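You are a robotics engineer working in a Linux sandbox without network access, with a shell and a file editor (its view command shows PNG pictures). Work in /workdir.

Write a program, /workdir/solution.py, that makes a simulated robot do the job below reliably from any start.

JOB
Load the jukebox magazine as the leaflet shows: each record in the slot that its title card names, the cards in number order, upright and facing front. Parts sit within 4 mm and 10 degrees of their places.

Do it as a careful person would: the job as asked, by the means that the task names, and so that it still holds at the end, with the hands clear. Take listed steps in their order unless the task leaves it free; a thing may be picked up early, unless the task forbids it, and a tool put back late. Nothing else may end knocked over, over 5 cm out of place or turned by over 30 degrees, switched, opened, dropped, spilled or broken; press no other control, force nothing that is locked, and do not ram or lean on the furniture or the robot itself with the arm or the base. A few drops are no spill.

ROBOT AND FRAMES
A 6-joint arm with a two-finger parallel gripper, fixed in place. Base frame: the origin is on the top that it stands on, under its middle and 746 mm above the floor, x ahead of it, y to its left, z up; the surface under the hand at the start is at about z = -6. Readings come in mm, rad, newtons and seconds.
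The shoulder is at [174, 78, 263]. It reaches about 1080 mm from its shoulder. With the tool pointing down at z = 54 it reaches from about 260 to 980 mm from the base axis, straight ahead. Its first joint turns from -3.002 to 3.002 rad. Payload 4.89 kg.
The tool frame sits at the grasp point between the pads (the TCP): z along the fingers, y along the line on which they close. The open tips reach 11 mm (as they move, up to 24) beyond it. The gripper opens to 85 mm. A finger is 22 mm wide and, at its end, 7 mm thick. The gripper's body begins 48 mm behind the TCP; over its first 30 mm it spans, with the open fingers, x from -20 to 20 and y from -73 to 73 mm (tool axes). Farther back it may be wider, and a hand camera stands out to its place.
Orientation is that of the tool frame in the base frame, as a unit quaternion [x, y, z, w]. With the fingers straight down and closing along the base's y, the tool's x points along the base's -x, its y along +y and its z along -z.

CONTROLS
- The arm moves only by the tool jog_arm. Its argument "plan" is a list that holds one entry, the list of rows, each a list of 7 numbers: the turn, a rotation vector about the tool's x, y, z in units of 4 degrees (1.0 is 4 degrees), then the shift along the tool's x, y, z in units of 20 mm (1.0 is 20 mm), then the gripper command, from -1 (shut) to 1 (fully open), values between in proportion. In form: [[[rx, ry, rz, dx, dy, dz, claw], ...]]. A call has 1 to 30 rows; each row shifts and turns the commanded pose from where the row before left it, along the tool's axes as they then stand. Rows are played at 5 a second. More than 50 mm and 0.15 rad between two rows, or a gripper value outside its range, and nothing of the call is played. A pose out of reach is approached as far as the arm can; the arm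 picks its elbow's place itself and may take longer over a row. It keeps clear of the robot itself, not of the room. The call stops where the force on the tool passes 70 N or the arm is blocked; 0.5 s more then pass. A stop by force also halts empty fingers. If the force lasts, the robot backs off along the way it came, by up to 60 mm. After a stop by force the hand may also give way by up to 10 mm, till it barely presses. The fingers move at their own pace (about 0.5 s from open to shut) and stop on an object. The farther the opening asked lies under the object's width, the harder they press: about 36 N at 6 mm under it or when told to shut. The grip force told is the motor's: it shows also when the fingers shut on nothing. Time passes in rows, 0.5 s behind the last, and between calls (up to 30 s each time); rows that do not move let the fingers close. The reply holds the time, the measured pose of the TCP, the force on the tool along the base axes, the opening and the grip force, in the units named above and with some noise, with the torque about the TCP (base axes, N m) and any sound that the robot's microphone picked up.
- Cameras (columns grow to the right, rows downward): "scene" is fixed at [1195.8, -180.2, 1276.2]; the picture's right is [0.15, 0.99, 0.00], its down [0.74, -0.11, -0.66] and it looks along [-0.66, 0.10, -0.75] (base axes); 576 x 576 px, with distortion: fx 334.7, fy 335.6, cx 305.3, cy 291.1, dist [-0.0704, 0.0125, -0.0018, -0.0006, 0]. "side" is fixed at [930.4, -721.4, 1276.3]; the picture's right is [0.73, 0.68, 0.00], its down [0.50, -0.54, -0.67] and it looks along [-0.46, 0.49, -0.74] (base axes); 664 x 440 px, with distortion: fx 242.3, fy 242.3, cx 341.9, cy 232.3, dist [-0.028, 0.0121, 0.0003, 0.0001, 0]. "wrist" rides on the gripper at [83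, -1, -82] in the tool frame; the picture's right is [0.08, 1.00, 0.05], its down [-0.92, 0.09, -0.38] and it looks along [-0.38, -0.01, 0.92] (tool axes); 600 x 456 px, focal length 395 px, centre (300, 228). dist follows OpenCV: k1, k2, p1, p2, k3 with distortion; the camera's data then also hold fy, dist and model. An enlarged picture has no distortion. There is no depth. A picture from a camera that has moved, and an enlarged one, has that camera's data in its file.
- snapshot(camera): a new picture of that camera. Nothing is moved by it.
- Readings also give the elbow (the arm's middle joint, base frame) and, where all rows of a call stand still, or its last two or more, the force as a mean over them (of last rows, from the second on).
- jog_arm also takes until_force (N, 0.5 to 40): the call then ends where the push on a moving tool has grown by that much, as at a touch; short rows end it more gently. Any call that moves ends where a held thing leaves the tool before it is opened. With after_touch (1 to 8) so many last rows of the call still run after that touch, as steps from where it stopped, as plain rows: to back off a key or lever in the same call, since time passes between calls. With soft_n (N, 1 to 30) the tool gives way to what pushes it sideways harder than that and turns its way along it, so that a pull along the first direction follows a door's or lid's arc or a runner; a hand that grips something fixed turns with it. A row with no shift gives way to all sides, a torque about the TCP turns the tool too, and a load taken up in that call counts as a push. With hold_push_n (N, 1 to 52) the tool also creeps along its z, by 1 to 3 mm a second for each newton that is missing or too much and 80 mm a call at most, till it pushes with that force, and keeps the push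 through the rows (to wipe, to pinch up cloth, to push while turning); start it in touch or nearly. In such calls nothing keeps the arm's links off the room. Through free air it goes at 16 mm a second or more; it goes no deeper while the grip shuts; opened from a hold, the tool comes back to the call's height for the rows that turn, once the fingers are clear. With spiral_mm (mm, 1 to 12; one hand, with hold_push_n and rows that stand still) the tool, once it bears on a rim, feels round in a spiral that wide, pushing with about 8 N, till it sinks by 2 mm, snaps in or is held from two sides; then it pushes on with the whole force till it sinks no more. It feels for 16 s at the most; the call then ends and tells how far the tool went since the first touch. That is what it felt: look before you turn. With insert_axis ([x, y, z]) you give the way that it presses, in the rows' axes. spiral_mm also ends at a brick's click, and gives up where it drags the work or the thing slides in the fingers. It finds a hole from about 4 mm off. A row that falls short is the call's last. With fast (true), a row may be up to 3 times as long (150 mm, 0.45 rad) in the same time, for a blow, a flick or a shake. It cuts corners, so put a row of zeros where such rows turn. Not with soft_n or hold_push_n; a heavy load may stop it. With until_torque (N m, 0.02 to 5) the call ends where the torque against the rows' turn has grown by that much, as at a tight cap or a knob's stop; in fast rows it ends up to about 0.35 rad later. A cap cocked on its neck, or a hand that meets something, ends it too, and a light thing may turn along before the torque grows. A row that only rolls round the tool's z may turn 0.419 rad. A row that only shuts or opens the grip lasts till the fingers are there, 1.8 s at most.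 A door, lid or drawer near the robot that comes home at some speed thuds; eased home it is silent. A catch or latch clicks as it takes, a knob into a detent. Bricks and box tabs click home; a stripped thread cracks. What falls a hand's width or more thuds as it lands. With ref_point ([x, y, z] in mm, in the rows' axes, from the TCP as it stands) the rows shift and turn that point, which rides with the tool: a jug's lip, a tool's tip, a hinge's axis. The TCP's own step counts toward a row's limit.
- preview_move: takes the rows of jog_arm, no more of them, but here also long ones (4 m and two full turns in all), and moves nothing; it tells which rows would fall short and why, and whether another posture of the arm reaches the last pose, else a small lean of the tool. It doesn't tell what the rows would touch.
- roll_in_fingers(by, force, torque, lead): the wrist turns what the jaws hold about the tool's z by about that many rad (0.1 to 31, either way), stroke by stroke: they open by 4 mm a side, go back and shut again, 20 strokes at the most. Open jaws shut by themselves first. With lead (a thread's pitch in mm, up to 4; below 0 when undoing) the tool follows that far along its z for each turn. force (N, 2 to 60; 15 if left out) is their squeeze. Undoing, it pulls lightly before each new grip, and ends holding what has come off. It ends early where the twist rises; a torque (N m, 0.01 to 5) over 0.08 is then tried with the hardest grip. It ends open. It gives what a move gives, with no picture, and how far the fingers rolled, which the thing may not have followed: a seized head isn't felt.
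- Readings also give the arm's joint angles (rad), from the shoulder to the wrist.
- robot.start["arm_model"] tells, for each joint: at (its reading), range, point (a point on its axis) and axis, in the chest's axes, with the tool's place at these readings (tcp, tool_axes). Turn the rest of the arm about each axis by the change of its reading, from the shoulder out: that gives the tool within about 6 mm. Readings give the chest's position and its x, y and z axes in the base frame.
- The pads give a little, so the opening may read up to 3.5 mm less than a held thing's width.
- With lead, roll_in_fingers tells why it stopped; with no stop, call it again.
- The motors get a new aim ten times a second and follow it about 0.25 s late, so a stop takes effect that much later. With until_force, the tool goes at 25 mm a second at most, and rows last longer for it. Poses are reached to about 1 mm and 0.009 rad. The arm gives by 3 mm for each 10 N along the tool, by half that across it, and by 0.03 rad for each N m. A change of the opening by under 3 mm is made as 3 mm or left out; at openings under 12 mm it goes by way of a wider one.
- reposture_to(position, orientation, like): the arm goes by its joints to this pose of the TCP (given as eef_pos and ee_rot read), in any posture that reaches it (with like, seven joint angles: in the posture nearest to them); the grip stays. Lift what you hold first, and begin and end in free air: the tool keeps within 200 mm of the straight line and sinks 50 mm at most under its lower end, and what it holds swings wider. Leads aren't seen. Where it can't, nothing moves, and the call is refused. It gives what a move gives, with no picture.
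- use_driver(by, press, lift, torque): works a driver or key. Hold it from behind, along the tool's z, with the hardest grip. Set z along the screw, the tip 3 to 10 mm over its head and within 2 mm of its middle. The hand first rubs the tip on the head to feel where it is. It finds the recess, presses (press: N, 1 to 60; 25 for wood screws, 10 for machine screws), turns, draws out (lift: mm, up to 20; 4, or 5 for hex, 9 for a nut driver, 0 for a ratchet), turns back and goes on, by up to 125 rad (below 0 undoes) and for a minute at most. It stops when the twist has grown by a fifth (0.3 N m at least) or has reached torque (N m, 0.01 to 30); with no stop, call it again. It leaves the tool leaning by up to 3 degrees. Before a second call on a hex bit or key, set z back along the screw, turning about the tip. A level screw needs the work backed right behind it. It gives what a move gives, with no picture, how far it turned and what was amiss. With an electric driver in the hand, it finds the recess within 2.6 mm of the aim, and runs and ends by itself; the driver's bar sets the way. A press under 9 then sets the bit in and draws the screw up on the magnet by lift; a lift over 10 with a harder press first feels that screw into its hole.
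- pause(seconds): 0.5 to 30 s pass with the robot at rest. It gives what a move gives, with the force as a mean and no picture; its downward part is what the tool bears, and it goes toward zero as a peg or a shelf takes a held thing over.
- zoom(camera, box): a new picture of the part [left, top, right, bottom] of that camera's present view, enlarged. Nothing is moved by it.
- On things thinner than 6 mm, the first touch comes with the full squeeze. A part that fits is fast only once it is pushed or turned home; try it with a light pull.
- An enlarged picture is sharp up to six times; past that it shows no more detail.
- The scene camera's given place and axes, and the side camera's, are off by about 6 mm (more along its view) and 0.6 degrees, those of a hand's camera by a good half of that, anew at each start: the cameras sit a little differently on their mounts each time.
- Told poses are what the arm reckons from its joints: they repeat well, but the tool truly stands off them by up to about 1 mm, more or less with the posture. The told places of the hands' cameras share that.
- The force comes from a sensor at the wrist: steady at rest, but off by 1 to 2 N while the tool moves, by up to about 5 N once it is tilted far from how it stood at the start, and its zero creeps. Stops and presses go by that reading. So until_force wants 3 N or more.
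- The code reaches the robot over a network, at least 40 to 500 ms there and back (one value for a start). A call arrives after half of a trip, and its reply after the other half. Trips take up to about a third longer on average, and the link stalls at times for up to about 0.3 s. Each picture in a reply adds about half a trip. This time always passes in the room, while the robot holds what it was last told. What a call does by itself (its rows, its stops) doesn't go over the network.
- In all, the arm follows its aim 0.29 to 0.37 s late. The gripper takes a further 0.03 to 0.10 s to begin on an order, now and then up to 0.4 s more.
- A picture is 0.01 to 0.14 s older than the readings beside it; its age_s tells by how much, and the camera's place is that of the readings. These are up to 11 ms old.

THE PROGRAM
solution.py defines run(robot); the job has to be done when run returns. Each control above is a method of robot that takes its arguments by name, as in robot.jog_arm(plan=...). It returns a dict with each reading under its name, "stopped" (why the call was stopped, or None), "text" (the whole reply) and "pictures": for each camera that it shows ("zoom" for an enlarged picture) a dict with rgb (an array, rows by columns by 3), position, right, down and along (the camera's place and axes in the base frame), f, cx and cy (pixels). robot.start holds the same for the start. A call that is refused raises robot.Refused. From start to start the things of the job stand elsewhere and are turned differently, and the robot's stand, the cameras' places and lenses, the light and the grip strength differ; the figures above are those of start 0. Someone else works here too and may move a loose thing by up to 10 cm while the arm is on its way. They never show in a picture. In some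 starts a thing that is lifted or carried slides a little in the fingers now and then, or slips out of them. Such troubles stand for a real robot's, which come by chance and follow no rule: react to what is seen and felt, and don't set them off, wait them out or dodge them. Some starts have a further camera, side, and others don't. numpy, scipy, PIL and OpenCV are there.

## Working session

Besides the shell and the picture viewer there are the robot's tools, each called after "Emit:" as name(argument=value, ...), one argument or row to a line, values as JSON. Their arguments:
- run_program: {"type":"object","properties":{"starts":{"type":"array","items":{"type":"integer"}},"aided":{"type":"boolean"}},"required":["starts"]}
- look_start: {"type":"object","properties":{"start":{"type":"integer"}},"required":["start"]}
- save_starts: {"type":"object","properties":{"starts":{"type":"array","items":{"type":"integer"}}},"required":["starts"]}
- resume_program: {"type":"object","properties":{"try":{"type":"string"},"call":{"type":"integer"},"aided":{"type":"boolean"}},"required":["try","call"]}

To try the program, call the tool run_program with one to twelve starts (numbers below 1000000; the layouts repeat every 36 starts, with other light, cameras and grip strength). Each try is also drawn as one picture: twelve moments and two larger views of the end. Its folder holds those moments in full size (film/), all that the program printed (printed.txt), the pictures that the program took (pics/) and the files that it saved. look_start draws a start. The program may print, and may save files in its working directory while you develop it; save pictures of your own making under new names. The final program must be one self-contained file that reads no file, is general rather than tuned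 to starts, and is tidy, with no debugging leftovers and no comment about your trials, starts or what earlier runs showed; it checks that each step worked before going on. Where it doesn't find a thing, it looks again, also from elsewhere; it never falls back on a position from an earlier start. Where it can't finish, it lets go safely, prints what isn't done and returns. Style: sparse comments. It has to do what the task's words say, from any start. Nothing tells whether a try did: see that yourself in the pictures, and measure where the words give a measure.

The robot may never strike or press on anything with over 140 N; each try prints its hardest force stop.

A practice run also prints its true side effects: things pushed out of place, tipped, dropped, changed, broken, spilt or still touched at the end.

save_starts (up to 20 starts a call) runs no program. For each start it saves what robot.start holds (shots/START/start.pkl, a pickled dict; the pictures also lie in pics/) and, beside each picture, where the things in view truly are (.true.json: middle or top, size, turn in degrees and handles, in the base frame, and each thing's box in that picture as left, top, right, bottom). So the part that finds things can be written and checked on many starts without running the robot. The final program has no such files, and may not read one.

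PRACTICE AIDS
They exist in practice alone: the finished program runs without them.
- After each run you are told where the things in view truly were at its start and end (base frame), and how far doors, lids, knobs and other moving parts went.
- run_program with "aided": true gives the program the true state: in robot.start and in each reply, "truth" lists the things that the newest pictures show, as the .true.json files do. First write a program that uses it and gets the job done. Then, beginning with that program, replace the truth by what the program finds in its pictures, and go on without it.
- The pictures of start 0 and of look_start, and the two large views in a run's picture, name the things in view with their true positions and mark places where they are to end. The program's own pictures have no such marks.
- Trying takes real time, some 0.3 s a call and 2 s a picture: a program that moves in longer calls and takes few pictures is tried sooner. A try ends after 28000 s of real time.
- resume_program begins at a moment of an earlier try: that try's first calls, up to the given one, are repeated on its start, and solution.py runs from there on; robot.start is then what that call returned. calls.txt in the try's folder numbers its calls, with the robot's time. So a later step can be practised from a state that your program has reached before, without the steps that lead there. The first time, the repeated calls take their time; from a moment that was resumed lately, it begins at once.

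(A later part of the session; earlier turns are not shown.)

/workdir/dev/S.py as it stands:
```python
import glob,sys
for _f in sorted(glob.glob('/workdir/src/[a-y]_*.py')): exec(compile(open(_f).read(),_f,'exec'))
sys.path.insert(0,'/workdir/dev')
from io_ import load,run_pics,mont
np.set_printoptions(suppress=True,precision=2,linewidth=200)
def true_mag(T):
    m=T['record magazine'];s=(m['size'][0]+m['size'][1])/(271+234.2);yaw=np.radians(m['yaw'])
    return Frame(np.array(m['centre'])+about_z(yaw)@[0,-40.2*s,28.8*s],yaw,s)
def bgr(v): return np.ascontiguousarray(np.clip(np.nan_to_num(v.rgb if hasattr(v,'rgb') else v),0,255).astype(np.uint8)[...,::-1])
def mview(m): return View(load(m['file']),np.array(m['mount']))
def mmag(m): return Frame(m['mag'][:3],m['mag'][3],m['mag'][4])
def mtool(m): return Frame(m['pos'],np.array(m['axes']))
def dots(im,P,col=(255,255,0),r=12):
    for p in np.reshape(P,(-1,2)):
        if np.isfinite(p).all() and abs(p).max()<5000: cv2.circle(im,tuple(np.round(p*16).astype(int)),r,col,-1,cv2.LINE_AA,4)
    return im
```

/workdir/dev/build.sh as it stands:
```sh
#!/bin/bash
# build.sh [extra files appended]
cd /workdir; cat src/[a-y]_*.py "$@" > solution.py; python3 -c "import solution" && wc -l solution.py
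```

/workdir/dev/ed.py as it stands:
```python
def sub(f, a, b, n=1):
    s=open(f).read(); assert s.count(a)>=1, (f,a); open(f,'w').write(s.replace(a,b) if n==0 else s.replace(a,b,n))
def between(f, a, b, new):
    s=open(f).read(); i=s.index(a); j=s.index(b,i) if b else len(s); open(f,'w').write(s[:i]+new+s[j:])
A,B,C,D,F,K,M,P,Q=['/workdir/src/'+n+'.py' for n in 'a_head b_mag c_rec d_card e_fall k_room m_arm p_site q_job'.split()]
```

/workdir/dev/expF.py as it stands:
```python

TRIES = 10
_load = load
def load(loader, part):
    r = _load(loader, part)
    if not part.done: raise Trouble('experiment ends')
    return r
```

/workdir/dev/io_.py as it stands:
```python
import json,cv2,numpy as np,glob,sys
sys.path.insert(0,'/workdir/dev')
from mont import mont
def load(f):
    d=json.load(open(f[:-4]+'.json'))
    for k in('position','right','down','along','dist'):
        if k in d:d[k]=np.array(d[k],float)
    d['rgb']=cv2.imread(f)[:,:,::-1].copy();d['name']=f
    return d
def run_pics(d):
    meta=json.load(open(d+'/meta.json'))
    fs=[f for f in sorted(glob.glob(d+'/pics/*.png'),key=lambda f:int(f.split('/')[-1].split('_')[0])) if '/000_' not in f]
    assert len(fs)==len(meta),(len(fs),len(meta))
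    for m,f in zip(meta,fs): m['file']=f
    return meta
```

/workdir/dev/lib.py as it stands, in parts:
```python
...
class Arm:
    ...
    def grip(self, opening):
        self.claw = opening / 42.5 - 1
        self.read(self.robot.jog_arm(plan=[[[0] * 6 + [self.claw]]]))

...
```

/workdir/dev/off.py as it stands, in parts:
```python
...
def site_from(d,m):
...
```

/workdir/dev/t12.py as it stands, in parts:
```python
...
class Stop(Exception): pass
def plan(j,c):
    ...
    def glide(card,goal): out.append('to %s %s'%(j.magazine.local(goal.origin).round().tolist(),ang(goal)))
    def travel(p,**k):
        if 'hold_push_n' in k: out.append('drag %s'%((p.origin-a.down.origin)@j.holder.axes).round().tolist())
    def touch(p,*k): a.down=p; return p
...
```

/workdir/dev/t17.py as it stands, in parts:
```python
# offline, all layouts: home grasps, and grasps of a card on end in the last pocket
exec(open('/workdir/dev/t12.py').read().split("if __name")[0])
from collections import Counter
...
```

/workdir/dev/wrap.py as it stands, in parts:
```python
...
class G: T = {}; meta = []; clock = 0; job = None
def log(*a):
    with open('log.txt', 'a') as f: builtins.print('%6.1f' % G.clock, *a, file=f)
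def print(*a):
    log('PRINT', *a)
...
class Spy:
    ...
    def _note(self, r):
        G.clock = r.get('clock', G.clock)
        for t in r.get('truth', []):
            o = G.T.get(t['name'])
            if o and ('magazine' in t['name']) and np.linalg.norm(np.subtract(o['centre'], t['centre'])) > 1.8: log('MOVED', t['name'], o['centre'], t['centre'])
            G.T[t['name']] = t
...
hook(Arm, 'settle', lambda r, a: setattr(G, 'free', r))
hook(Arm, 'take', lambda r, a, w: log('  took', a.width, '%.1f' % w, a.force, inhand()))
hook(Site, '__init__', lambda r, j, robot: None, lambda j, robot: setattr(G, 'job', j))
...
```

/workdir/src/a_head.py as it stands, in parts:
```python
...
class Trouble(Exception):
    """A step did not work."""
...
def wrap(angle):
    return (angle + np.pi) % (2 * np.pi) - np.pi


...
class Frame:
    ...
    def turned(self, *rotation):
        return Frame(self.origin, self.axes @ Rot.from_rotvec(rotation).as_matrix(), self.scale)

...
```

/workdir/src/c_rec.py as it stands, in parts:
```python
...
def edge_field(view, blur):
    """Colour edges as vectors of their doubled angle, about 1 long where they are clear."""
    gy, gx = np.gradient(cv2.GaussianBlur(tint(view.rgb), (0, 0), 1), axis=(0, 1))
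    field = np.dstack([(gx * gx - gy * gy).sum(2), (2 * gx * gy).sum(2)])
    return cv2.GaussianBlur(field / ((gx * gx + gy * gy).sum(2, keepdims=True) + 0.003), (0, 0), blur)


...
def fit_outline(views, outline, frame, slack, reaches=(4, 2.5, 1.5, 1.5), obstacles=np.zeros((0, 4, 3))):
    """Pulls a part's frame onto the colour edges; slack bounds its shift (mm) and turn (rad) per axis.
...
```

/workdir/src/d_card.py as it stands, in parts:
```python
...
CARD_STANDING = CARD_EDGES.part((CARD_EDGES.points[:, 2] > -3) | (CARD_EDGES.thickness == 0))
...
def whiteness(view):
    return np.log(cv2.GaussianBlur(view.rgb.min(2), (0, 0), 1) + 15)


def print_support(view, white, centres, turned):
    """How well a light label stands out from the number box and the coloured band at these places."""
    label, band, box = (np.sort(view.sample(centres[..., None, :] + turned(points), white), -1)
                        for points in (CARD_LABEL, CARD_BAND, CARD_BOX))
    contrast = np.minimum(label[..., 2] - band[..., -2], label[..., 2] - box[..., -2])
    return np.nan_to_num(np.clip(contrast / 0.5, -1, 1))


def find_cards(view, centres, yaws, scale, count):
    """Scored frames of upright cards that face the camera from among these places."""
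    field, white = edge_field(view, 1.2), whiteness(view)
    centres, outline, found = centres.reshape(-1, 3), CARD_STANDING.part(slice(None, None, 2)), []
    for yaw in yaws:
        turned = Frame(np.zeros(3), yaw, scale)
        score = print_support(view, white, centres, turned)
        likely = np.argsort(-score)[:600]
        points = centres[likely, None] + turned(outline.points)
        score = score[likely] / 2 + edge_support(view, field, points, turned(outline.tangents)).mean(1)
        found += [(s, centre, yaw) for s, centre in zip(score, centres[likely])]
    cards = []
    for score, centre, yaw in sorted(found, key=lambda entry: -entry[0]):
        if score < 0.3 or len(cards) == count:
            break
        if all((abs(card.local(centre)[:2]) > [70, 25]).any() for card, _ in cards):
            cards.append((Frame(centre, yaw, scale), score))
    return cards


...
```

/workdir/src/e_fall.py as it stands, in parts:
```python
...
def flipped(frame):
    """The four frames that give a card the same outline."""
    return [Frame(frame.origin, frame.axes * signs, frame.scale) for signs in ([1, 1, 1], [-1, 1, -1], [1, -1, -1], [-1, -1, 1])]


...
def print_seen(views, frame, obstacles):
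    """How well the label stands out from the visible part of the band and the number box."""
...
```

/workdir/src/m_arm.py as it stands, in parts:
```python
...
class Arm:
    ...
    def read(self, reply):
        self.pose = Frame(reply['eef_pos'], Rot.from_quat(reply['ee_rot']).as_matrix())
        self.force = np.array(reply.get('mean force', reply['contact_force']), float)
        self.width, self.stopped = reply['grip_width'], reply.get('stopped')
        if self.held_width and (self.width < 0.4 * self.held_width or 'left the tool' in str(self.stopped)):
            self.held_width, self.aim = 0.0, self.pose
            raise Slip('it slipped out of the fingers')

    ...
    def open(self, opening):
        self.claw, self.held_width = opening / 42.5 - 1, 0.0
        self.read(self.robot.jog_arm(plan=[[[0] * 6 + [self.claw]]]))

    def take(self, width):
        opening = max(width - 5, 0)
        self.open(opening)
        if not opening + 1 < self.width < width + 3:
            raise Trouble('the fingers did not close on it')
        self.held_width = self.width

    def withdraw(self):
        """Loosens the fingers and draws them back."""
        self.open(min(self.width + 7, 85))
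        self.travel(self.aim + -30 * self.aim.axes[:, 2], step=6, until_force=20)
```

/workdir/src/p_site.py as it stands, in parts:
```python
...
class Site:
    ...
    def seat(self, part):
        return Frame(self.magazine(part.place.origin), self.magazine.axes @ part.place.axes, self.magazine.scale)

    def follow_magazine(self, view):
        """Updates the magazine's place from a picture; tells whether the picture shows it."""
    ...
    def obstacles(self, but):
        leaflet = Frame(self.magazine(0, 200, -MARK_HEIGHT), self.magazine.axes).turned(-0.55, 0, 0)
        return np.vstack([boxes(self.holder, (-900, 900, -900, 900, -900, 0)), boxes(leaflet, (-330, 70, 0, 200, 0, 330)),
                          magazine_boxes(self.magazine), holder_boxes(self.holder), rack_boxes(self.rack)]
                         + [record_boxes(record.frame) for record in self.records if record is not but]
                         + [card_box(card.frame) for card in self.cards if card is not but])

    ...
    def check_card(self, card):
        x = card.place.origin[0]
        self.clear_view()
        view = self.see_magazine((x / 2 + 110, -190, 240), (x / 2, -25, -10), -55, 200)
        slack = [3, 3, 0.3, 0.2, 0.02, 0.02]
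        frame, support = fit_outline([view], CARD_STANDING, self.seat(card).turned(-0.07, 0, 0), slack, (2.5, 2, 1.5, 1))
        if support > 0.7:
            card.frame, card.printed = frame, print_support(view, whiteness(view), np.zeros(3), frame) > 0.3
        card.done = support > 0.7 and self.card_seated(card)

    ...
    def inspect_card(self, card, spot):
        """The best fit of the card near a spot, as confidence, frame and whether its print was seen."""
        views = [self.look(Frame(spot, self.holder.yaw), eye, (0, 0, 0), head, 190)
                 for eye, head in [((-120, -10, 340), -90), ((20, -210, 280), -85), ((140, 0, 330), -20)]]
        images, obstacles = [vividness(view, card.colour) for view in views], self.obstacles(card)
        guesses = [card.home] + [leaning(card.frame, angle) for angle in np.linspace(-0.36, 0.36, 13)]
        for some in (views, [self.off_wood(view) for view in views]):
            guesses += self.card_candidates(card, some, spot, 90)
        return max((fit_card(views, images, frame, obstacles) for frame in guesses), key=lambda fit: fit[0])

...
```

View /workdir/dev/m1.png

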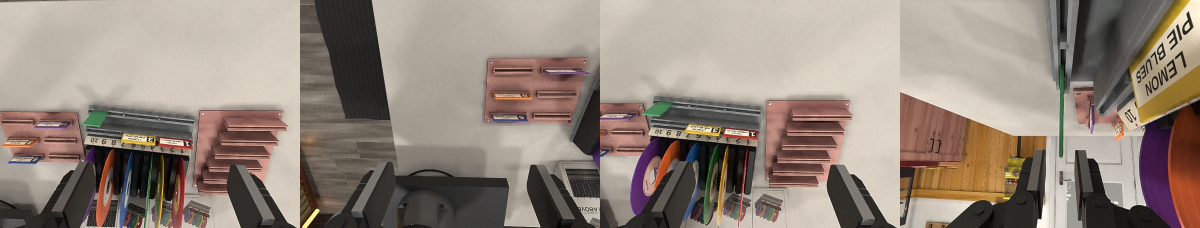

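```bash
cd /workdir && grep -A5 "heard: thud" runs/020_start22/log.txt | tail -6 | cut -c1-220; awk '$2>600 && $2<622' runs/020_start22/calls.txt | tr '\n' ';'; python3 - <<'E'
exec(open('/workdir/dev/S.py').read())
ms=run_pics('runs/020_start22')
k=[i for i,m in enumerate(ms) if m['tag'].endswith('inspect_card') and m['part']=='green card']
ims=[cv2.resize(cv2.imread(ms[j]['file']),(400,304)) for j in k[6:9]]
cv2.imwrite('dev/m1.png',np.hstack(ims))
E
```

```text
 615.8 NOTE heard: thud
 615.8 PRINT green card: it slipped out of the fingers
 635.2   inspect [ -26.8 -185.7] 0.00
 655.7   inspect [-52. -35.] 0.00
 671.1   inspect [ 52. -35.] 0.00
 687.4   inspect [-52.  35.] 0.00
345 600.6 s jog_arm;346 602.3 s jog_arm;347 603.6 s jog_arm;348 603.8 s preview_move;349 610.6 s jog_arm;350 612.7 s jog_arm;351 613.9 s pause;352 615.8 s jog_arm;353 617.3 s jog_arm;354 619.2 s jog_arm;355 621.3 s jog_arm;
```

View /workdir/dev/m1.png

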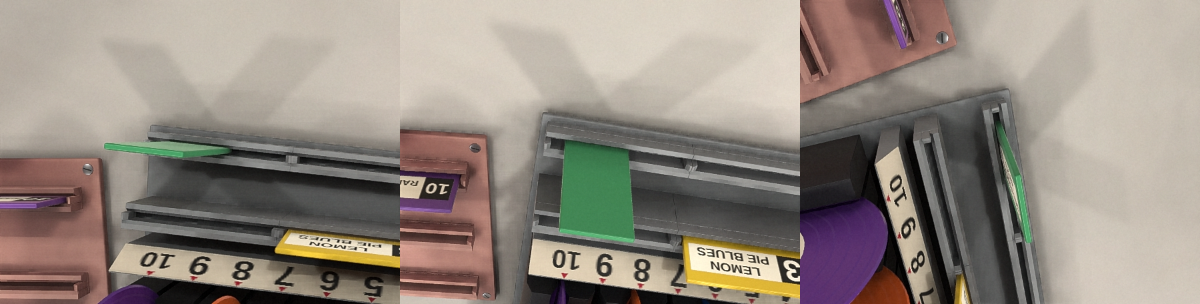

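```bash
cd /workdir && cat > solution.py <<'E'
import numpy as np
from scipy.spatial.transform import Rotation as Rot
def run(robot):
    r=robot.start; R=Rot.from_quat(r['ee_rot']).as_matrix(); d=(R.T@[0,0,-2/20]).tolist()
    def show(r):
        t=[t for t in r.get('truth',[]) if t['name']=='green title card']
        print(r['clock'],r['eef_pos'],r['contact_force'],r['grip_width'],r['stopped'],t and (t[0]['centre'],t[0]['tilt'],t[0]['foot_top_z']))
    show(r); robot.snapshot(camera='wrist')
    for i in range(5):
        r=robot.jog_arm(plan=[[[0,0,0,*d,-1]]*3],until_force=4); show(r)
    robot.snapshot(camera='wrist')
E
```

```text
(no output)
```

Emit:
resume_program(
  try="020_start22",
  call=351,
  aided=true,
)

```text
start 22: the program ran to its end; ended at 620 s after 7 calls; force stops 0; side effects: none; picture: runs/021_start22/film.png
truly, at the start (base frame, mm): red record middle [304.0, -816.0, 104.0], turned 90.0 degrees; red title card middle [307.0, -326.0, 25.0], turned 90.0 degrees; yellow record middle [429.0, -848.0, 104.0], turned 90.0 degrees; yellow title card middle [423.0, -217.0, 25.0], turned 90.0 degrees; green record middle [219.0, -795.0, 104.0], turned 90.0 degrees; green title card middle [365.0, -326.0, 25.0], turned 90.0 degrees; blue record middle [346.0, -827.0, 104.0], turned 90.0 degrees; blue title card middle [307.0, -216.0, 25.0], turned 90.0 degrees; orange record middle [261.0, -805.0, 104.0], turned 90.0 degrees; orange title card middle [365.0, -217.0, 25.0], turned 90.0 degrees; purple record middle [388.0, -837.0, 104.0], turned 90.0 degrees; purple title card middle [423.0, -327.0, 25.0], turned 90.0 degrees
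truly, at the end (base frame, mm): red record middle [271.0, -658.0, 104.0], turned -6.0 degrees; red title card middle [389.0, -651.0, 53.0], turned 84.0 degrees; yellow record middle [276.0, -610.0, 104.0], turned -7.0 degrees; yellow title card middle [400.0, -559.0, 53.0], turned 84.0 degrees; green record middle [279.0, -583.0, 104.0], turned -6.0 degrees; green title card middle [1092.0, -73.0, -538.0], turned -63.0 degrees; blue record middle [285.0, -531.0, 104.0], turned -7.0 degrees; blue title card middle [307.0, -216.0, 25.0], turned 90.0 degrees; orange record middle [291.0, -481.0, 104.0], turned -7.0 degrees; orange title card middle [365.0, -217.0, 25.0], turned 90.0 degrees; purple record middle [297.0, -433.0, 104.0], turned -6.0 degrees; purple title card middle [423.0, -327.0, 25.0], turned 90.0 degrees; record magazine middle [332.0, -550.0, 30.0], turned 84.0 degrees
613.9 [561.5, -300.7, 67.7] [-1.4, -0.1, 0.9] 2.9 None ([573.0, -265.0, 26.0], 164, [5.0, 46.0])
615.4 [561.4, -300.8, 62.2] [-1.1, 0.0, 1.0] 0.0 None ([621.0, -246.0, 50.0], 75, [32.0, 68.0])
615.9 [561.4, -300.6, 61.2] [-1.6, -0.7, 0.4] 0.0 stopped in row 1: the held thing left the tool; the commanded pose is now the measured one ([784.0, -158.0, 183.0], 138, [159.0, 207.0])
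617.2 [561.4, -300.9, 54.8] [-1.3, -0.1, 1.0] 0.0 None ([1166.0, 48.0, -87.0], 128, [-127.0, -47.0])
618.5 [561.7, -300.8, 49.3] [-1.4, -0.6, 0.8] 0.0 None ([1368.0, 138.0, -684.0], 177, [-704.0, -664.0])
619.9 [561.5, -300.8, 42.8] [-2.0, 0.0, 1.0] 0.0 None ([1138.0, -40.0, -523.0], 55, [-541.0, -505.0])
```

```bash
cd /workdir && cat > solution.py <<'E'
import numpy as np
from scipy.spatial.transform import Rotation as Rot
def run(robot):
    r=robot.start; R=Rot.from_quat(r['ee_rot']).as_matrix(); d=(R.T@[0,0,-2/20]).tolist(); c=1.9/42.5-1
    def show(r):
        t=[t for t in r.get('truth',[]) if t['name']=='green title card']
        print(r['clock'],r['eef_pos'][2],r['grip_force'],r['grip_width'],str(r['stopped'])[:50],t and (t[0]['centre'],t[0]['tilt']))
    show(r); show(robot.jog_arm(plan=[[[0]*6+[c]]]))
    for i in range(4):
        r=robot.jog_arm(plan=[[[0,0,0,*d,c]]*3],until_force=4); show(r)
E
```

```text
(no output)
```

Emit:
resume_program(
  try="020_start22",
  call=351,
  aided=true,
)

```text
start 22: the program ran to its end; ended at 620 s after 5 calls; force stops 0; side effects: jm card2 is still touched; picture: runs/022_start22/film.png
truly, at the start (base frame, mm): red record middle [304.0, -816.0, 104.0], turned 90.0 degrees; red title card middle [307.0, -326.0, 25.0], turned 90.0 degrees; yellow record middle [429.0, -848.0, 104.0], turned 90.0 degrees; yellow title card middle [423.0, -217.0, 25.0], turned 90.0 degrees; green record middle [219.0, -795.0, 104.0], turned 90.0 degrees; green title card middle [365.0, -326.0, 25.0], turned 90.0 degrees; blue record middle [346.0, -827.0, 104.0], turned 90.0 degrees; blue title card middle [307.0, -216.0, 25.0], turned 90.0 degrees; orange record middle [261.0, -805.0, 104.0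], turned 90.0 degrees; orange title card middle [365.0, -217.0, 25.0], turned 90.0 degrees; purple record middle [388.0, -837.0, 104.0], turned 90.0 degrees; purple title card middle [423.0, -327.0, 25.0], turned 90.0 degrees
truly, at the end (base frame, mm): red record middle [271.0, -658.0, 104.0], turned -6.0 degrees; red title card middle [389.0, -651.0, 53.0], turned 84.0 degrees; yellow record middle [276.0, -610.0, 104.0], turned -7.0 degrees; yellow title card middle [400.0, -559.0, 53.0], turned 84.0 degrees; green record middle [279.0, -583.0, 104.0], turned -6.0 degrees; green title card middle [572.0, -265.0, 17.0], turned -92.0 degrees; blue record middle [285.0, -531.0, 104.0], turned -7.0 degrees; blue title card middle [307.0, -216.0, 25.0], turned 90.0 degrees; orange record middle [291.0, -481.0, 104.0], turned -7.0 degrees; orange title card middle [365.0, -217.0, 25.0], turned 90.0 degrees; purple record middle [297.0, -433.0, 104.0], turned -6.0 degrees; purple title card middle [423.0, -327.0, 25.0], turned 90.0 degrees; record magazine middle [332.0, -550.0, 30.0], turned 84.0 degrees
613.9 67.7 87.0 2.9 None ([573.0, -265.0, 26.0], 164)
614.8 67.7 41.0 3.2 None ([572.0, -265.0, 25.0], 165)
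616.1 61.7 40.9 3.2 None ([572.0, -265.0, 19.0], 165)
617.4 59.4 41.0 3.2 stopped in row 3: the force on the tool changed by ([572.0, -265.0, 17.0], 165)
618.5 59.4 41.6 3.2 stopped in row 2: the force on the tool changed by ([572.0, -265.0, 17.0], 165)
619.7 59.4 40.8 3.2 stopped in row 3: the force on the tool changed by ([572.0, -265.0, 17.0], 165)
```

```bash
cd /workdir && python3 - <<'E'
exec(open('/workdir/dev/ed.py').read())
between(M,"    def take(self, width):","    def withdraw",'''    def take(self, width):
        """Closes the fingers on a part of this width, then eases them to a gentle grip."""
        opening = width - 3 if width > 6 else 0
        self.open(opening)
        felt = self.width
        if not opening + 1 < felt < width + 3:
            raise Trouble('the fingers did not close on it')
        self.open(max(felt - 1.6, 0.4))
        self.held_width = felt

''')
sub(M,"self.width < 0.4 * self.held_width","self.width < self.held_width - 0.8")
sub(P,"((140, 0, 330), -20)]","((110, 90, 320), 40)]")
sub('/workdir/dev/wrap.py',"log('  took', a.width,","log('  took', a.held_width, a.width, G.gf[-2:],")
sub('/workdir/dev/wrap.py',"        G.clock = r.get('clock', G.clock)\n","        G.clock = r.get('clock', G.clock); G.gf = getattr(G, 'gf', [])[-1:] + [r.get('grip_force')]\n        if G.job and getattr(G.job, 'arm', None) and G.job.arm.held_width and r.get('grip_width', 99) < G.job.arm.held_width - 0.35: log('WIDTH', r['grip_width'], G.job.arm.held_width, r['grip_force'])\n")
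sub('/workdir/dev/t12.py',"    def travel(p,**k):\n","    def travel(*p,**k):\n        p=p[-1]\n")
E
export OMP_NUM_THREADS=1; python3 - <<'E'
exec(open('/workdir/dev/off.py').read())
R=[]
for d in glob.glob('runs/020*')+glob.glob('runs/019*'):
    seen=set()
    for m in run_pics(d):
        if m['tag'].endswith('check_card/see_magazine') and m['part'] not in seen:
            seen.add(m['part']); j=site_from(d,m); c=next(c for c in j.cards if c.name==m['part']); v=mview(m); j.follow_magazine(v)
            f,s=fit_outline([v], CARD_STANDING, j.seat(c).turned(-0.07, 0, 0), [3, 3, 0.3, 0.2, 0.02, 0.02], (2.5, 2, 1.5, 1)); O=j.obstacles(c)
            if s>0.6: R.append([s,print_seen([v],f,O),print_seen([v],flipped(f)[1],O)])
print(len(R),np.sort(R,0)[[0,1,2,-2,-1]].T)
E
```

```text
Traceback (most recent call last):
  File "<stdin>", line 7, in <module>
StopIteration
```

```bash
cd /workdir && export OMP_NUM_THREADS=1; python3 - <<'E'
exec(open('/workdir/dev/off.py').read())
R=[]
for d in glob.glob('runs/020*'):
    seen=set()
    for m in run_pics(d):
        if m['tag'].endswith('check_card/see_magazine') and m['part'] not in seen:
            seen.add(m['part']); j=site_from(d,m); c=next(c for c in j.cards if c.name==m['part']); v=mview(m); j.follow_magazine(v)
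            f,s=fit_outline([v], CARD_STANDING, j.seat(c).turned(-0.07, 0, 0), [3, 3, 0.3, 0.2, 0.02, 0.02], (2.5, 2, 1.5, 1)); O=j.obstacles(c)
            if s>0.6: R.append([s,print_seen([v],f,O),print_seen([v],flipped(f)[1],O)])
print(len(R),np.sort(R,0)[[0,1,2,-2,-1]].T)
E
python3 dev/t12.py runs/019_start3 runs/019_start0 | grep drag
```

```text
68 [[0.79 0.83 0.86 0.99 1.  ]
 [0.25 0.69 0.69 1.36 1.36]
 [0.   0.   0.   0.   0.  ]]
_start3 yell [-210.  -96.   13.] [ 0. -8. -6.] to [63.0, -87.0, 25.0] [-93, 0, 0] drag [-3.0, -50.0, 0.0] 5s
_start3 yell [-210.  -97.   13.] [-0. -8. -6.] to [63.0, -88.0, 25.0] [-93, 0, 0] drag [-3.0, -50.0, 0.0] 5s
_start3 yell [-189.  -93.   14.] [ 0. -7. -7.] to [84.0, -83.0, 28.0] [-96, 0, 0] drag [-5.0, -50.0, 0.0] 5s
_start3 yell [-188.  -93.   15.] [ 0. -7. -7.] to [84.0, -83.0, 28.0] [-95, 0, 0] drag [-4.0, -50.0, 0.0] 6s
_start0 gree [-65. -21.  12.] [ 0. 10.  3.] to [223.0, 23.0, 28.0] [0, 0, 0] drag [160.0, 0.0, 0.0] 4s
_start0 gree [-49. -23.  11.] [ 0. 10. -2.] to [238.0, 24.0, 28.0] [0, 0, 0] drag [150.0, 0.0, 0.0] 4s
```

```bash
cd /workdir && python3 - <<'E'
exec(open('/workdir/dev/ed.py').read())
s=open(P).read()
if 'print_support(view, whiteness(view), np.zeros(3), frame) > 0.3' in s:
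    sub(P,'print_support(view, whiteness(view), np.zeros(3), frame) > 0.3','print_seen([view], frame, self.obstacles(card)) > 0.12')
    sub(D,'def print_support(view, white, centres, turned):','def print_support(view, centres, turned):')
    sub(D,'turned(points), white), -1)','turned(points), whiteness(view)), -1)')
    sub(D,'field, white = edge_field(view, 1.2), whiteness(view)','field = edge_field(view, 1.2)')
    sub(D,'print_support(view, white, centres, turned)','print_support(view, centres, turned)')
E
grep -n "print_support\|print_seen" src/*; dev/build.sh dev/wrap.py dev/expF.py
```

```text
src/d_card.py:32:def print_support(view, centres, turned):
src/d_card.py:46:        score = print_support(view, centres, turned)
src/e_fall.py:90:def print_seen(views, frame, obstacles):
src/e_fall.py:105:    prints = [print_seen(views, flip, obstacles) for flip in flips]
src/p_site.py:251:            card.frame, card.printed = frame, print_seen([view], frame, self.obstacles(card)) > 0.12
1519 solution.py
```

Emit:
run_program(
  starts=[2,4,7,8,11,18,22],
  aided=true,
)

```text
start 2: the program ran to its end; ended at 611 s after 389 calls; force stops 0; side effects: none; picture: runs/023_start2/film.png
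truly, at the start (base frame, mm): red record middle [287.0, -821.0, 103.0], turned 90.0 degrees; red title card middle [294.0, -332.0, 23.0], turned 90.0 degrees; yellow record middle [416.0, -855.0, 103.0], turned 90.0 degrees; yellow title card middle [412.0, -222.0, 23.0], turned 90.0 degrees; green record middle [201.0, -799.0, 103.0], turned 90.0 degrees; green title card middle [353.0, -333.0, 23.0], turned 90.0 degrees; blue record middle [330.0, -832.0, 103.0], turned 90.0 degrees; blue title card middle [295.0, -221.0, 23.0], turned 90.0 degrees; orange record middle [245.0, -810.0, 103.0], turned 90.0 degrees; orange title card middle [353.0, -221.0, 23.0], turned 90.0 degrees; purple record middle [372.0, -843.0, 103.0], turned 90.0 degrees; purple title card middle [412.0, -333.0, 23.0], turned 90.0 degrees; record magazine middle [314.0, -554.0, 29.0], turned 83.0 degrees
truly, at the end (base frame, mm): red record middle [252.0, -664.0, 103.0], turned -7.0 degrees; red title card middle [372.0, -656.0, 51.0], turned 83.0 degrees; yellow record middle [258.0, -613.0, 103.0], turned -7.0 degrees; yellow title card middle [383.0, -563.0, 51.0], turned 83.0 degrees; green record middle [261.0, -587.0, 103.0], turned -7.0 degrees; green title card middle [394.0, -469.0, 51.0], turned 83.0 degrees; blue record middle [267.0, -535.0, 103.0], turned -7.0 degrees; blue title card middle [417.0, -662.0, 25.0], turned 83.0 degrees; orange record middle [273.0, -482.0, 103.0], turned -7.0 degrees; orange title card middle [426.0, -568.0, 25.0], turned 83.0 degrees; purple record middle [279.0, -434.0, 103.0], turned -7.0 degrees; purple title card middle [437.0, -474.0, 25.0], turned 83.0 degrees; record magazine middle [314.0, -554.0, 29.0], turned 83.0 degrees

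start 4: the program ran to its end; ended at 834 s after 392 calls; force stops 0; side effects: none; picture: runs/023_start4/film.png
truly, at the start (base frame, mm): red record middle [736.0, -356.0, 93.0], turned 133.0 degrees; red title card middle [401.0, 6.0, 19.0], turned 133.0 degrees; yellow record middle [845.0, -294.0, 93.0], turned 133.0 degrees; yellow title card middle [409.0, 157.0, 19.0], turned 133.0 degrees; green record middle [664.0, -396.0, 93.0], turned 133.0 degrees; green title card middle [441.0, 44.0, 19.0], turned 133.0 degrees; blue record middle [772.0, -335.0, 93.0], turned 133.0 degrees; blue title card middle [330.0, 82.0, 19.0], turned 133.0 degrees; orange record middle [700.0, -376.0, 93.0], turned 133.0 degrees; orange title card middle [370.0, 120.0, 19.0], turned 133.0 degrees; purple record middle [808.0, -315.0, 93.0], turned 133.0 degrees; purple title card middle [481.0, 82.0, 19.0], turned 133.0 degrees; record magazine middle [576.0, -135.0, 24.0], turned 127.0 degrees; magazine leaflet middle [433.0, -356.0, 120.0], turned 135.0 degrees
truly, at the end (base frame, mm): red record middle [604.0, -248.0, 93.0], turned 37.0 degrees; red title card middle [345.0, 100.0, 5.0], turned 138.0 degrees; yellow record middle [576.0, -211.0, 93.0], turned 37.0 degrees; yellow title card middle [409.0, 157.0, 19.0], turned 133.0 degrees; green record middle [562.0, -193.0, 93.0], turned 37.0 degrees; green title card middle [443.0, 46.0, 19.0], turned 133.0 degrees; blue record middle [532.0, -153.0, 93.0], turned 37.0 degrees; blue title card middle [329.0, 82.0, 19.0], turned 133.0 degrees; orange record middle [503.0, -116.0, 93.0], turned 37.0 degrees; orange title card middle [370.0, 120.0, 19.0], turned 133.0 degrees; purple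 record middle [474.0, -78.0, 93.0], turned 37.0 degrees; purple title card middle [481.0, 82.0, 19.0], turned 133.0 degrees; record magazine middle [576.0, -135.0, 24.0], turned 127.0 degrees
solution.py:642: RuntimeWarning: invalid value encountered in arccos
  bend = np.arccos(min(1, (span @ span + 392 ** 2 - 425 ** 2) / (2 * 392 * np.linalg.norm(span))))

start 7: the program ran to its end; ended at 721 s after 411 calls; force stops 0; side effects: none; picture: runs/023_start7/film.png
truly, at the start (base frame, mm): red record middle [782.0, -378.0, 100.0], turned 133.0 degrees; red title card middle [450.0, -13.0, 26.0], turned 133.0 degrees; yellow record middle [891.0, -317.0, 100.0], turned 133.0 degrees; yellow title card middle [460.0, 138.0, 26.0], turned 133.0 degrees; green record middle [711.0, -417.0, 100.0], turned 133.0 degrees; green title card middle [491.0, 25.0, 26.0], turned 133.0 degrees; blue record middle [819.0, -357.0, 100.0], turned 133.0 degrees; blue title card middle [380.0, 63.0, 26.0], turned 133.0 degrees; orange record middle [747.0, -397.0, 100.0], turned 133.0 degrees; orange title card middle [420.0, 101.0, 26.0], turned 133.0 degrees; purple record middle [855.0, -337.0, 100.0], turned 133.0 degrees; purple title card middle [531.0, 62.0, 26.0], turned 133.0 degrees; magazine leaflet middle [359.0, -322.0, 131.0], turned 126.0 degrees; record magazine middle [613.0, -158.0, 31.0], turned 119.0 degrees
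truly, at the end (base frame, mm): red record middle [625.0, -275.0, 100.0], turned 29.0 degrees; red title card middle [712.0, -204.0, 52.0], turned 119.0 degrees; yellow record middle [602.0, -233.0, 100.0], turned 29.0 degrees; yellow title card middle [670.0, -127.0, 52.0], turned 119.0 degrees; green record middle [590.0, -212.0, 100.0], turned 29.0 degrees; green title card middle [628.0, -51.0, 52.0], turned 119.0 degrees; blue record middle [566.0, -168.0, 100.0], turned 29.0 degrees; blue title card middle [749.0, -184.0, 28.0], turned 119.0 degrees; orange record middle [544.0, -126.0, 100.0], turned 29.0 degrees; orange title card middle [706.0, -107.0, 28.0], turned 119.0 degrees; purple record middle [521.0, -86.0, 100.0], turned 29.0 degrees; purple title card middle [663.0, -31.0, 28.0], turned 119.0 degrees; record magazine middle [613.0, -158.0, 31.0], turned 119.0 degrees

start 8: the program ran to its end; ended at 1153 s after 625 calls; force stops 0; side effects: none; picture: runs/023_start8/film.png
truly, at the start (base frame, mm): red record middle [809.0, 156.0, 88.0], turned 176.0 degrees; red title card middle [313.0, 193.0, 19.0], turned 176.0 degrees; yellow record middle [843.0, 265.0, 88.0], turned 176.0 degrees; yellow title card middle [223.0, 301.0, 19.0], turned 176.0 degrees; green record middle [786.0, 83.0, 88.0], turned 176.0 degrees; green title card middle [316.0, 244.0, 19.0], turned 176.0 degrees; blue record middle [820.0, 192.0, 88.0], turned 176.0 degrees; blue title card middle [217.0, 199.0, 19.0], turned 176.0 degrees; orange record middle [797.0, 119.0, 88.0], turned 176.0 degrees; orange title card middle [220.0, 250.0, 19.0], turned 176.0 degrees; purple record middle [832.0, 228.0, 88.0], turned 176.0 degrees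; purple title card middle [319.0, 295.0, 19.0], turned 176.0 degrees; magazine leaflet middle [571.0, -129.0, 128.0], turned 171.0 degrees
truly, at the end (base frame, mm): red record middle [637.0, 145.0, 88.0], turned 78.0 degrees; red title card middle [640.0, 251.0, 43.0], turned 168.0 degrees; yellow record middle [596.0, 154.0, 88.0], turned 78.0 degrees; yellow title card middle [561.0, 266.0, 43.0], turned 168.0 degrees; green record middle [571.0, 159.0, 88.0], turned 78.0 degrees; green title card middle [481.0, 285.0, 43.0], turned 168.0 degrees; blue record middle [529.0, 168.0, 88.0], turned 78.0 degrees; blue title card middle [648.0, 286.0, 21.0], turned 168.0 degrees; orange record middle [484.0, 177.0, 88.0], turned 78.0 degrees; orange title card middle [569.0, 302.0, 21.0], turned 168.0 degrees; purple record middle [442.0, 186.0, 88.0], turned 78.0 degrees; purple title card middle [488.0, 320.0, 21.0], turned 168.0 degrees; record magazine middle [548.0, 207.0, 24.0], turned 168.0 degrees

start 11: the program ran to its end; ended at 861 s after 492 calls; force stops 0; side effects: none; picture: runs/023_start11/film.png
truly, at the start (base frame, mm): red record middle [348.0, -759.0, 105.0], turned 96.0 degrees; red title card middle [298.0, -272.0, 26.0], turned 96.0 degrees; yellow record middle [480.0, -777.0, 105.0], turned 96.0 degrees; yellow title card middle [402.0, -149.0, 26.0], turned 96.0 degrees; green record middle [261.0, -747.0, 105.0], turned 96.0 degrees; green title card middle [356.0, -266.0, 26.0], turned 96.0 degrees; blue record middle [393.0, -765.0, 105.0], turned 96.0 degrees; blue title card middle [286.0, -162.0, 26.0], turned 96.0 degrees; orange record middle [304.0, -753.0, 105.0], turned 96.0 degrees;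 orange title card middle [344.0, -156.0, 26.0], turned 96.0 degrees; purple record middle [436.0, -771.0, 105.0], turned 96.0 degrees; purple title card middle [415.0, -260.0, 26.0], turned 96.0 degrees; record magazine middle [351.0, -490.0, 31.0], turned 87.0 degrees
truly, at the end (base frame, mm): red record middle [297.0, -603.0, 105.0], turned -3.0 degrees; red title card middle [418.0, -586.0, 53.0], turned 88.0 degrees; yellow record middle [299.0, -552.0, 105.0], turned -3.0 degrees; yellow title card middle [422.0, -493.0, 53.0], turned 88.0 degrees; green record middle [300.0, -527.0, 105.0], turned -3.0 degrees; green title card middle [426.0, -400.0, 53.0], turned 87.0 degrees; blue record middle [302.0, -475.0, 105.0], turned -3.0 degrees; blue title card middle [458.0, -588.0, 28.0], turned 87.0 degrees; orange record middle [305.0, -424.0, 105.0], turned -3.0 degrees; orange title card middle [464.0, -495.0, 28.0], turned 88.0 degrees; purple record middle [307.0, -372.0, 105.0], turned -3.0 degrees; purple title card middle [467.0, -401.0, 28.0], turned 87.0 degrees; record magazine middle [350.0, -490.0, 31.0], turned 87.0 degrees

start 18: the program ran to its end; ended at 754 s after 437 calls; force stops 0; side effects: none; picture: runs/023_start18/film.png
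truly, at the start (base frame, mm): red record middle [775.0, -243.0, 91.0], turned 140.0 degrees; red title card middle [400.0, 79.0, 18.0], turned 140.0 degrees; yellow record middle [873.0, -172.0, 91.0], turned 140.0 degrees; yellow title card middle [391.0, 226.0, 18.0], turned 140.0 degrees; green record middle [710.0, -291.0, 91.0], turned 140.0 degrees; green title card middle [434.0, 120.0, 18.0], turned 140.0 degrees; blue record middle [808.0, -220.0, 91.0], turned 140.0 degrees; blue title card middle [322.0, 144.0, 18.0], turned 140.0 degrees; orange record middle [742.0, -268.0, 91.0], turned 140.0 degrees; orange title card middle [357.0, 185.0, 18.0], turned 140.0 degrees; purple record middle [840.0, -197.0, 91.0], turned 140.0 degrees; purple title card middle [469.0, 161.0, 18.0], turned 140.0 degrees; record magazine middle [595.0, -48.0, 23.0], turned 114.0 degrees
truly, at the end (base frame, mm): red record middle [597.0, -162.0, 91.0], turned 24.0 degrees; red title card middle [688.0, -102.0, 43.0], turned 114.0 degrees; yellow record middle [578.0, -119.0, 91.0], turned 24.0 degrees; yellow title card middle [653.0, -23.0, 43.0], turned 114.0 degrees; green record middle [568.0, -98.0, 90.0], turned 24.0 degrees; green title card middle [620.0, 56.0, 43.0], turned 114.0 degrees; blue record middle [549.0, -55.0, 90.0], turned 24.0 degrees; blue title card middle [723.0, -86.0, 20.0], turned 114.0 degrees; orange record middle [532.0, -15.0, 90.0], turned 24.0 degrees; orange title card middle [689.0, -7.0, 20.0], turned 114.0 degrees; purple record middle [512.0, 31.0, 90.0], turned 24.0 degrees; purple title card middle [654.0, 71.0, 20.0], turned 114.0 degrees; record magazine middle [595.0, -48.0, 23.0], turned 114.0 degrees

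start 22: the program ran to its end; ended at 762 s after 476 calls; force stops 0; side effects: none; picture: runs/023_start22/film.png
truly, at the start (base frame, mm): red record middle [304.0, -816.0, 104.0], turned 90.0 degrees; red title card middle [307.0, -326.0, 25.0], turned 90.0 degrees; yellow record middle [429.0, -848.0, 104.0], turned 90.0 degrees; yellow title card middle [423.0, -217.0, 25.0], turned 90.0 degrees; green record middle [219.0, -795.0, 104.0], turned 90.0 degrees; green title card middle [365.0, -326.0, 25.0], turned 90.0 degrees; blue record middle [346.0, -827.0, 104.0], turned 90.0 degrees; blue title card middle [307.0, -216.0, 25.0], turned 90.0 degrees; orange record middle [261.0, -805.0, 104.0], turned 90.0 degrees; orange title card middle [365.0, -217.0, 25.0], turned 90.0 degrees; purple record middle [388.0, -837.0, 104.0], turned 90.0 degrees; purple title card middle [423.0, -327.0, 25.0], turned 90.0 degrees
truly, at the end (base frame, mm): red record middle [271.0, -659.0, 104.0], turned -6.0 degrees; red title card middle [389.0, -651.0, 53.0], turned 84.0 degrees; yellow record middle [276.0, -609.0, 104.0], turned -6.0 degrees; yellow title card middle [400.0, -559.0, 53.0], turned 84.0 degrees; green record middle [279.0, -584.0, 104.0], turned -6.0 degrees; green title card middle [410.0, -466.0, 53.0], turned 84.0 degrees; blue record middle [285.0, -531.0, 104.0], turned -6.0 degrees; blue title card middle [433.0, -656.0, 27.0], turned 84.0 degrees; orange record middle [291.0, -483.0, 103.0], turned -6.0 degrees; orange title card middle [442.0, -563.0, 27.0], turned 84.0 degrees; purple record middle [297.0, -432.0, 103.0], turned -7.0 degrees; purple title card middle [455.0, -471.0, 27.0], turned 84.0 degrees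; record magazine middle [332.0, -550.0, 30.0], turned 84.0 degrees
```

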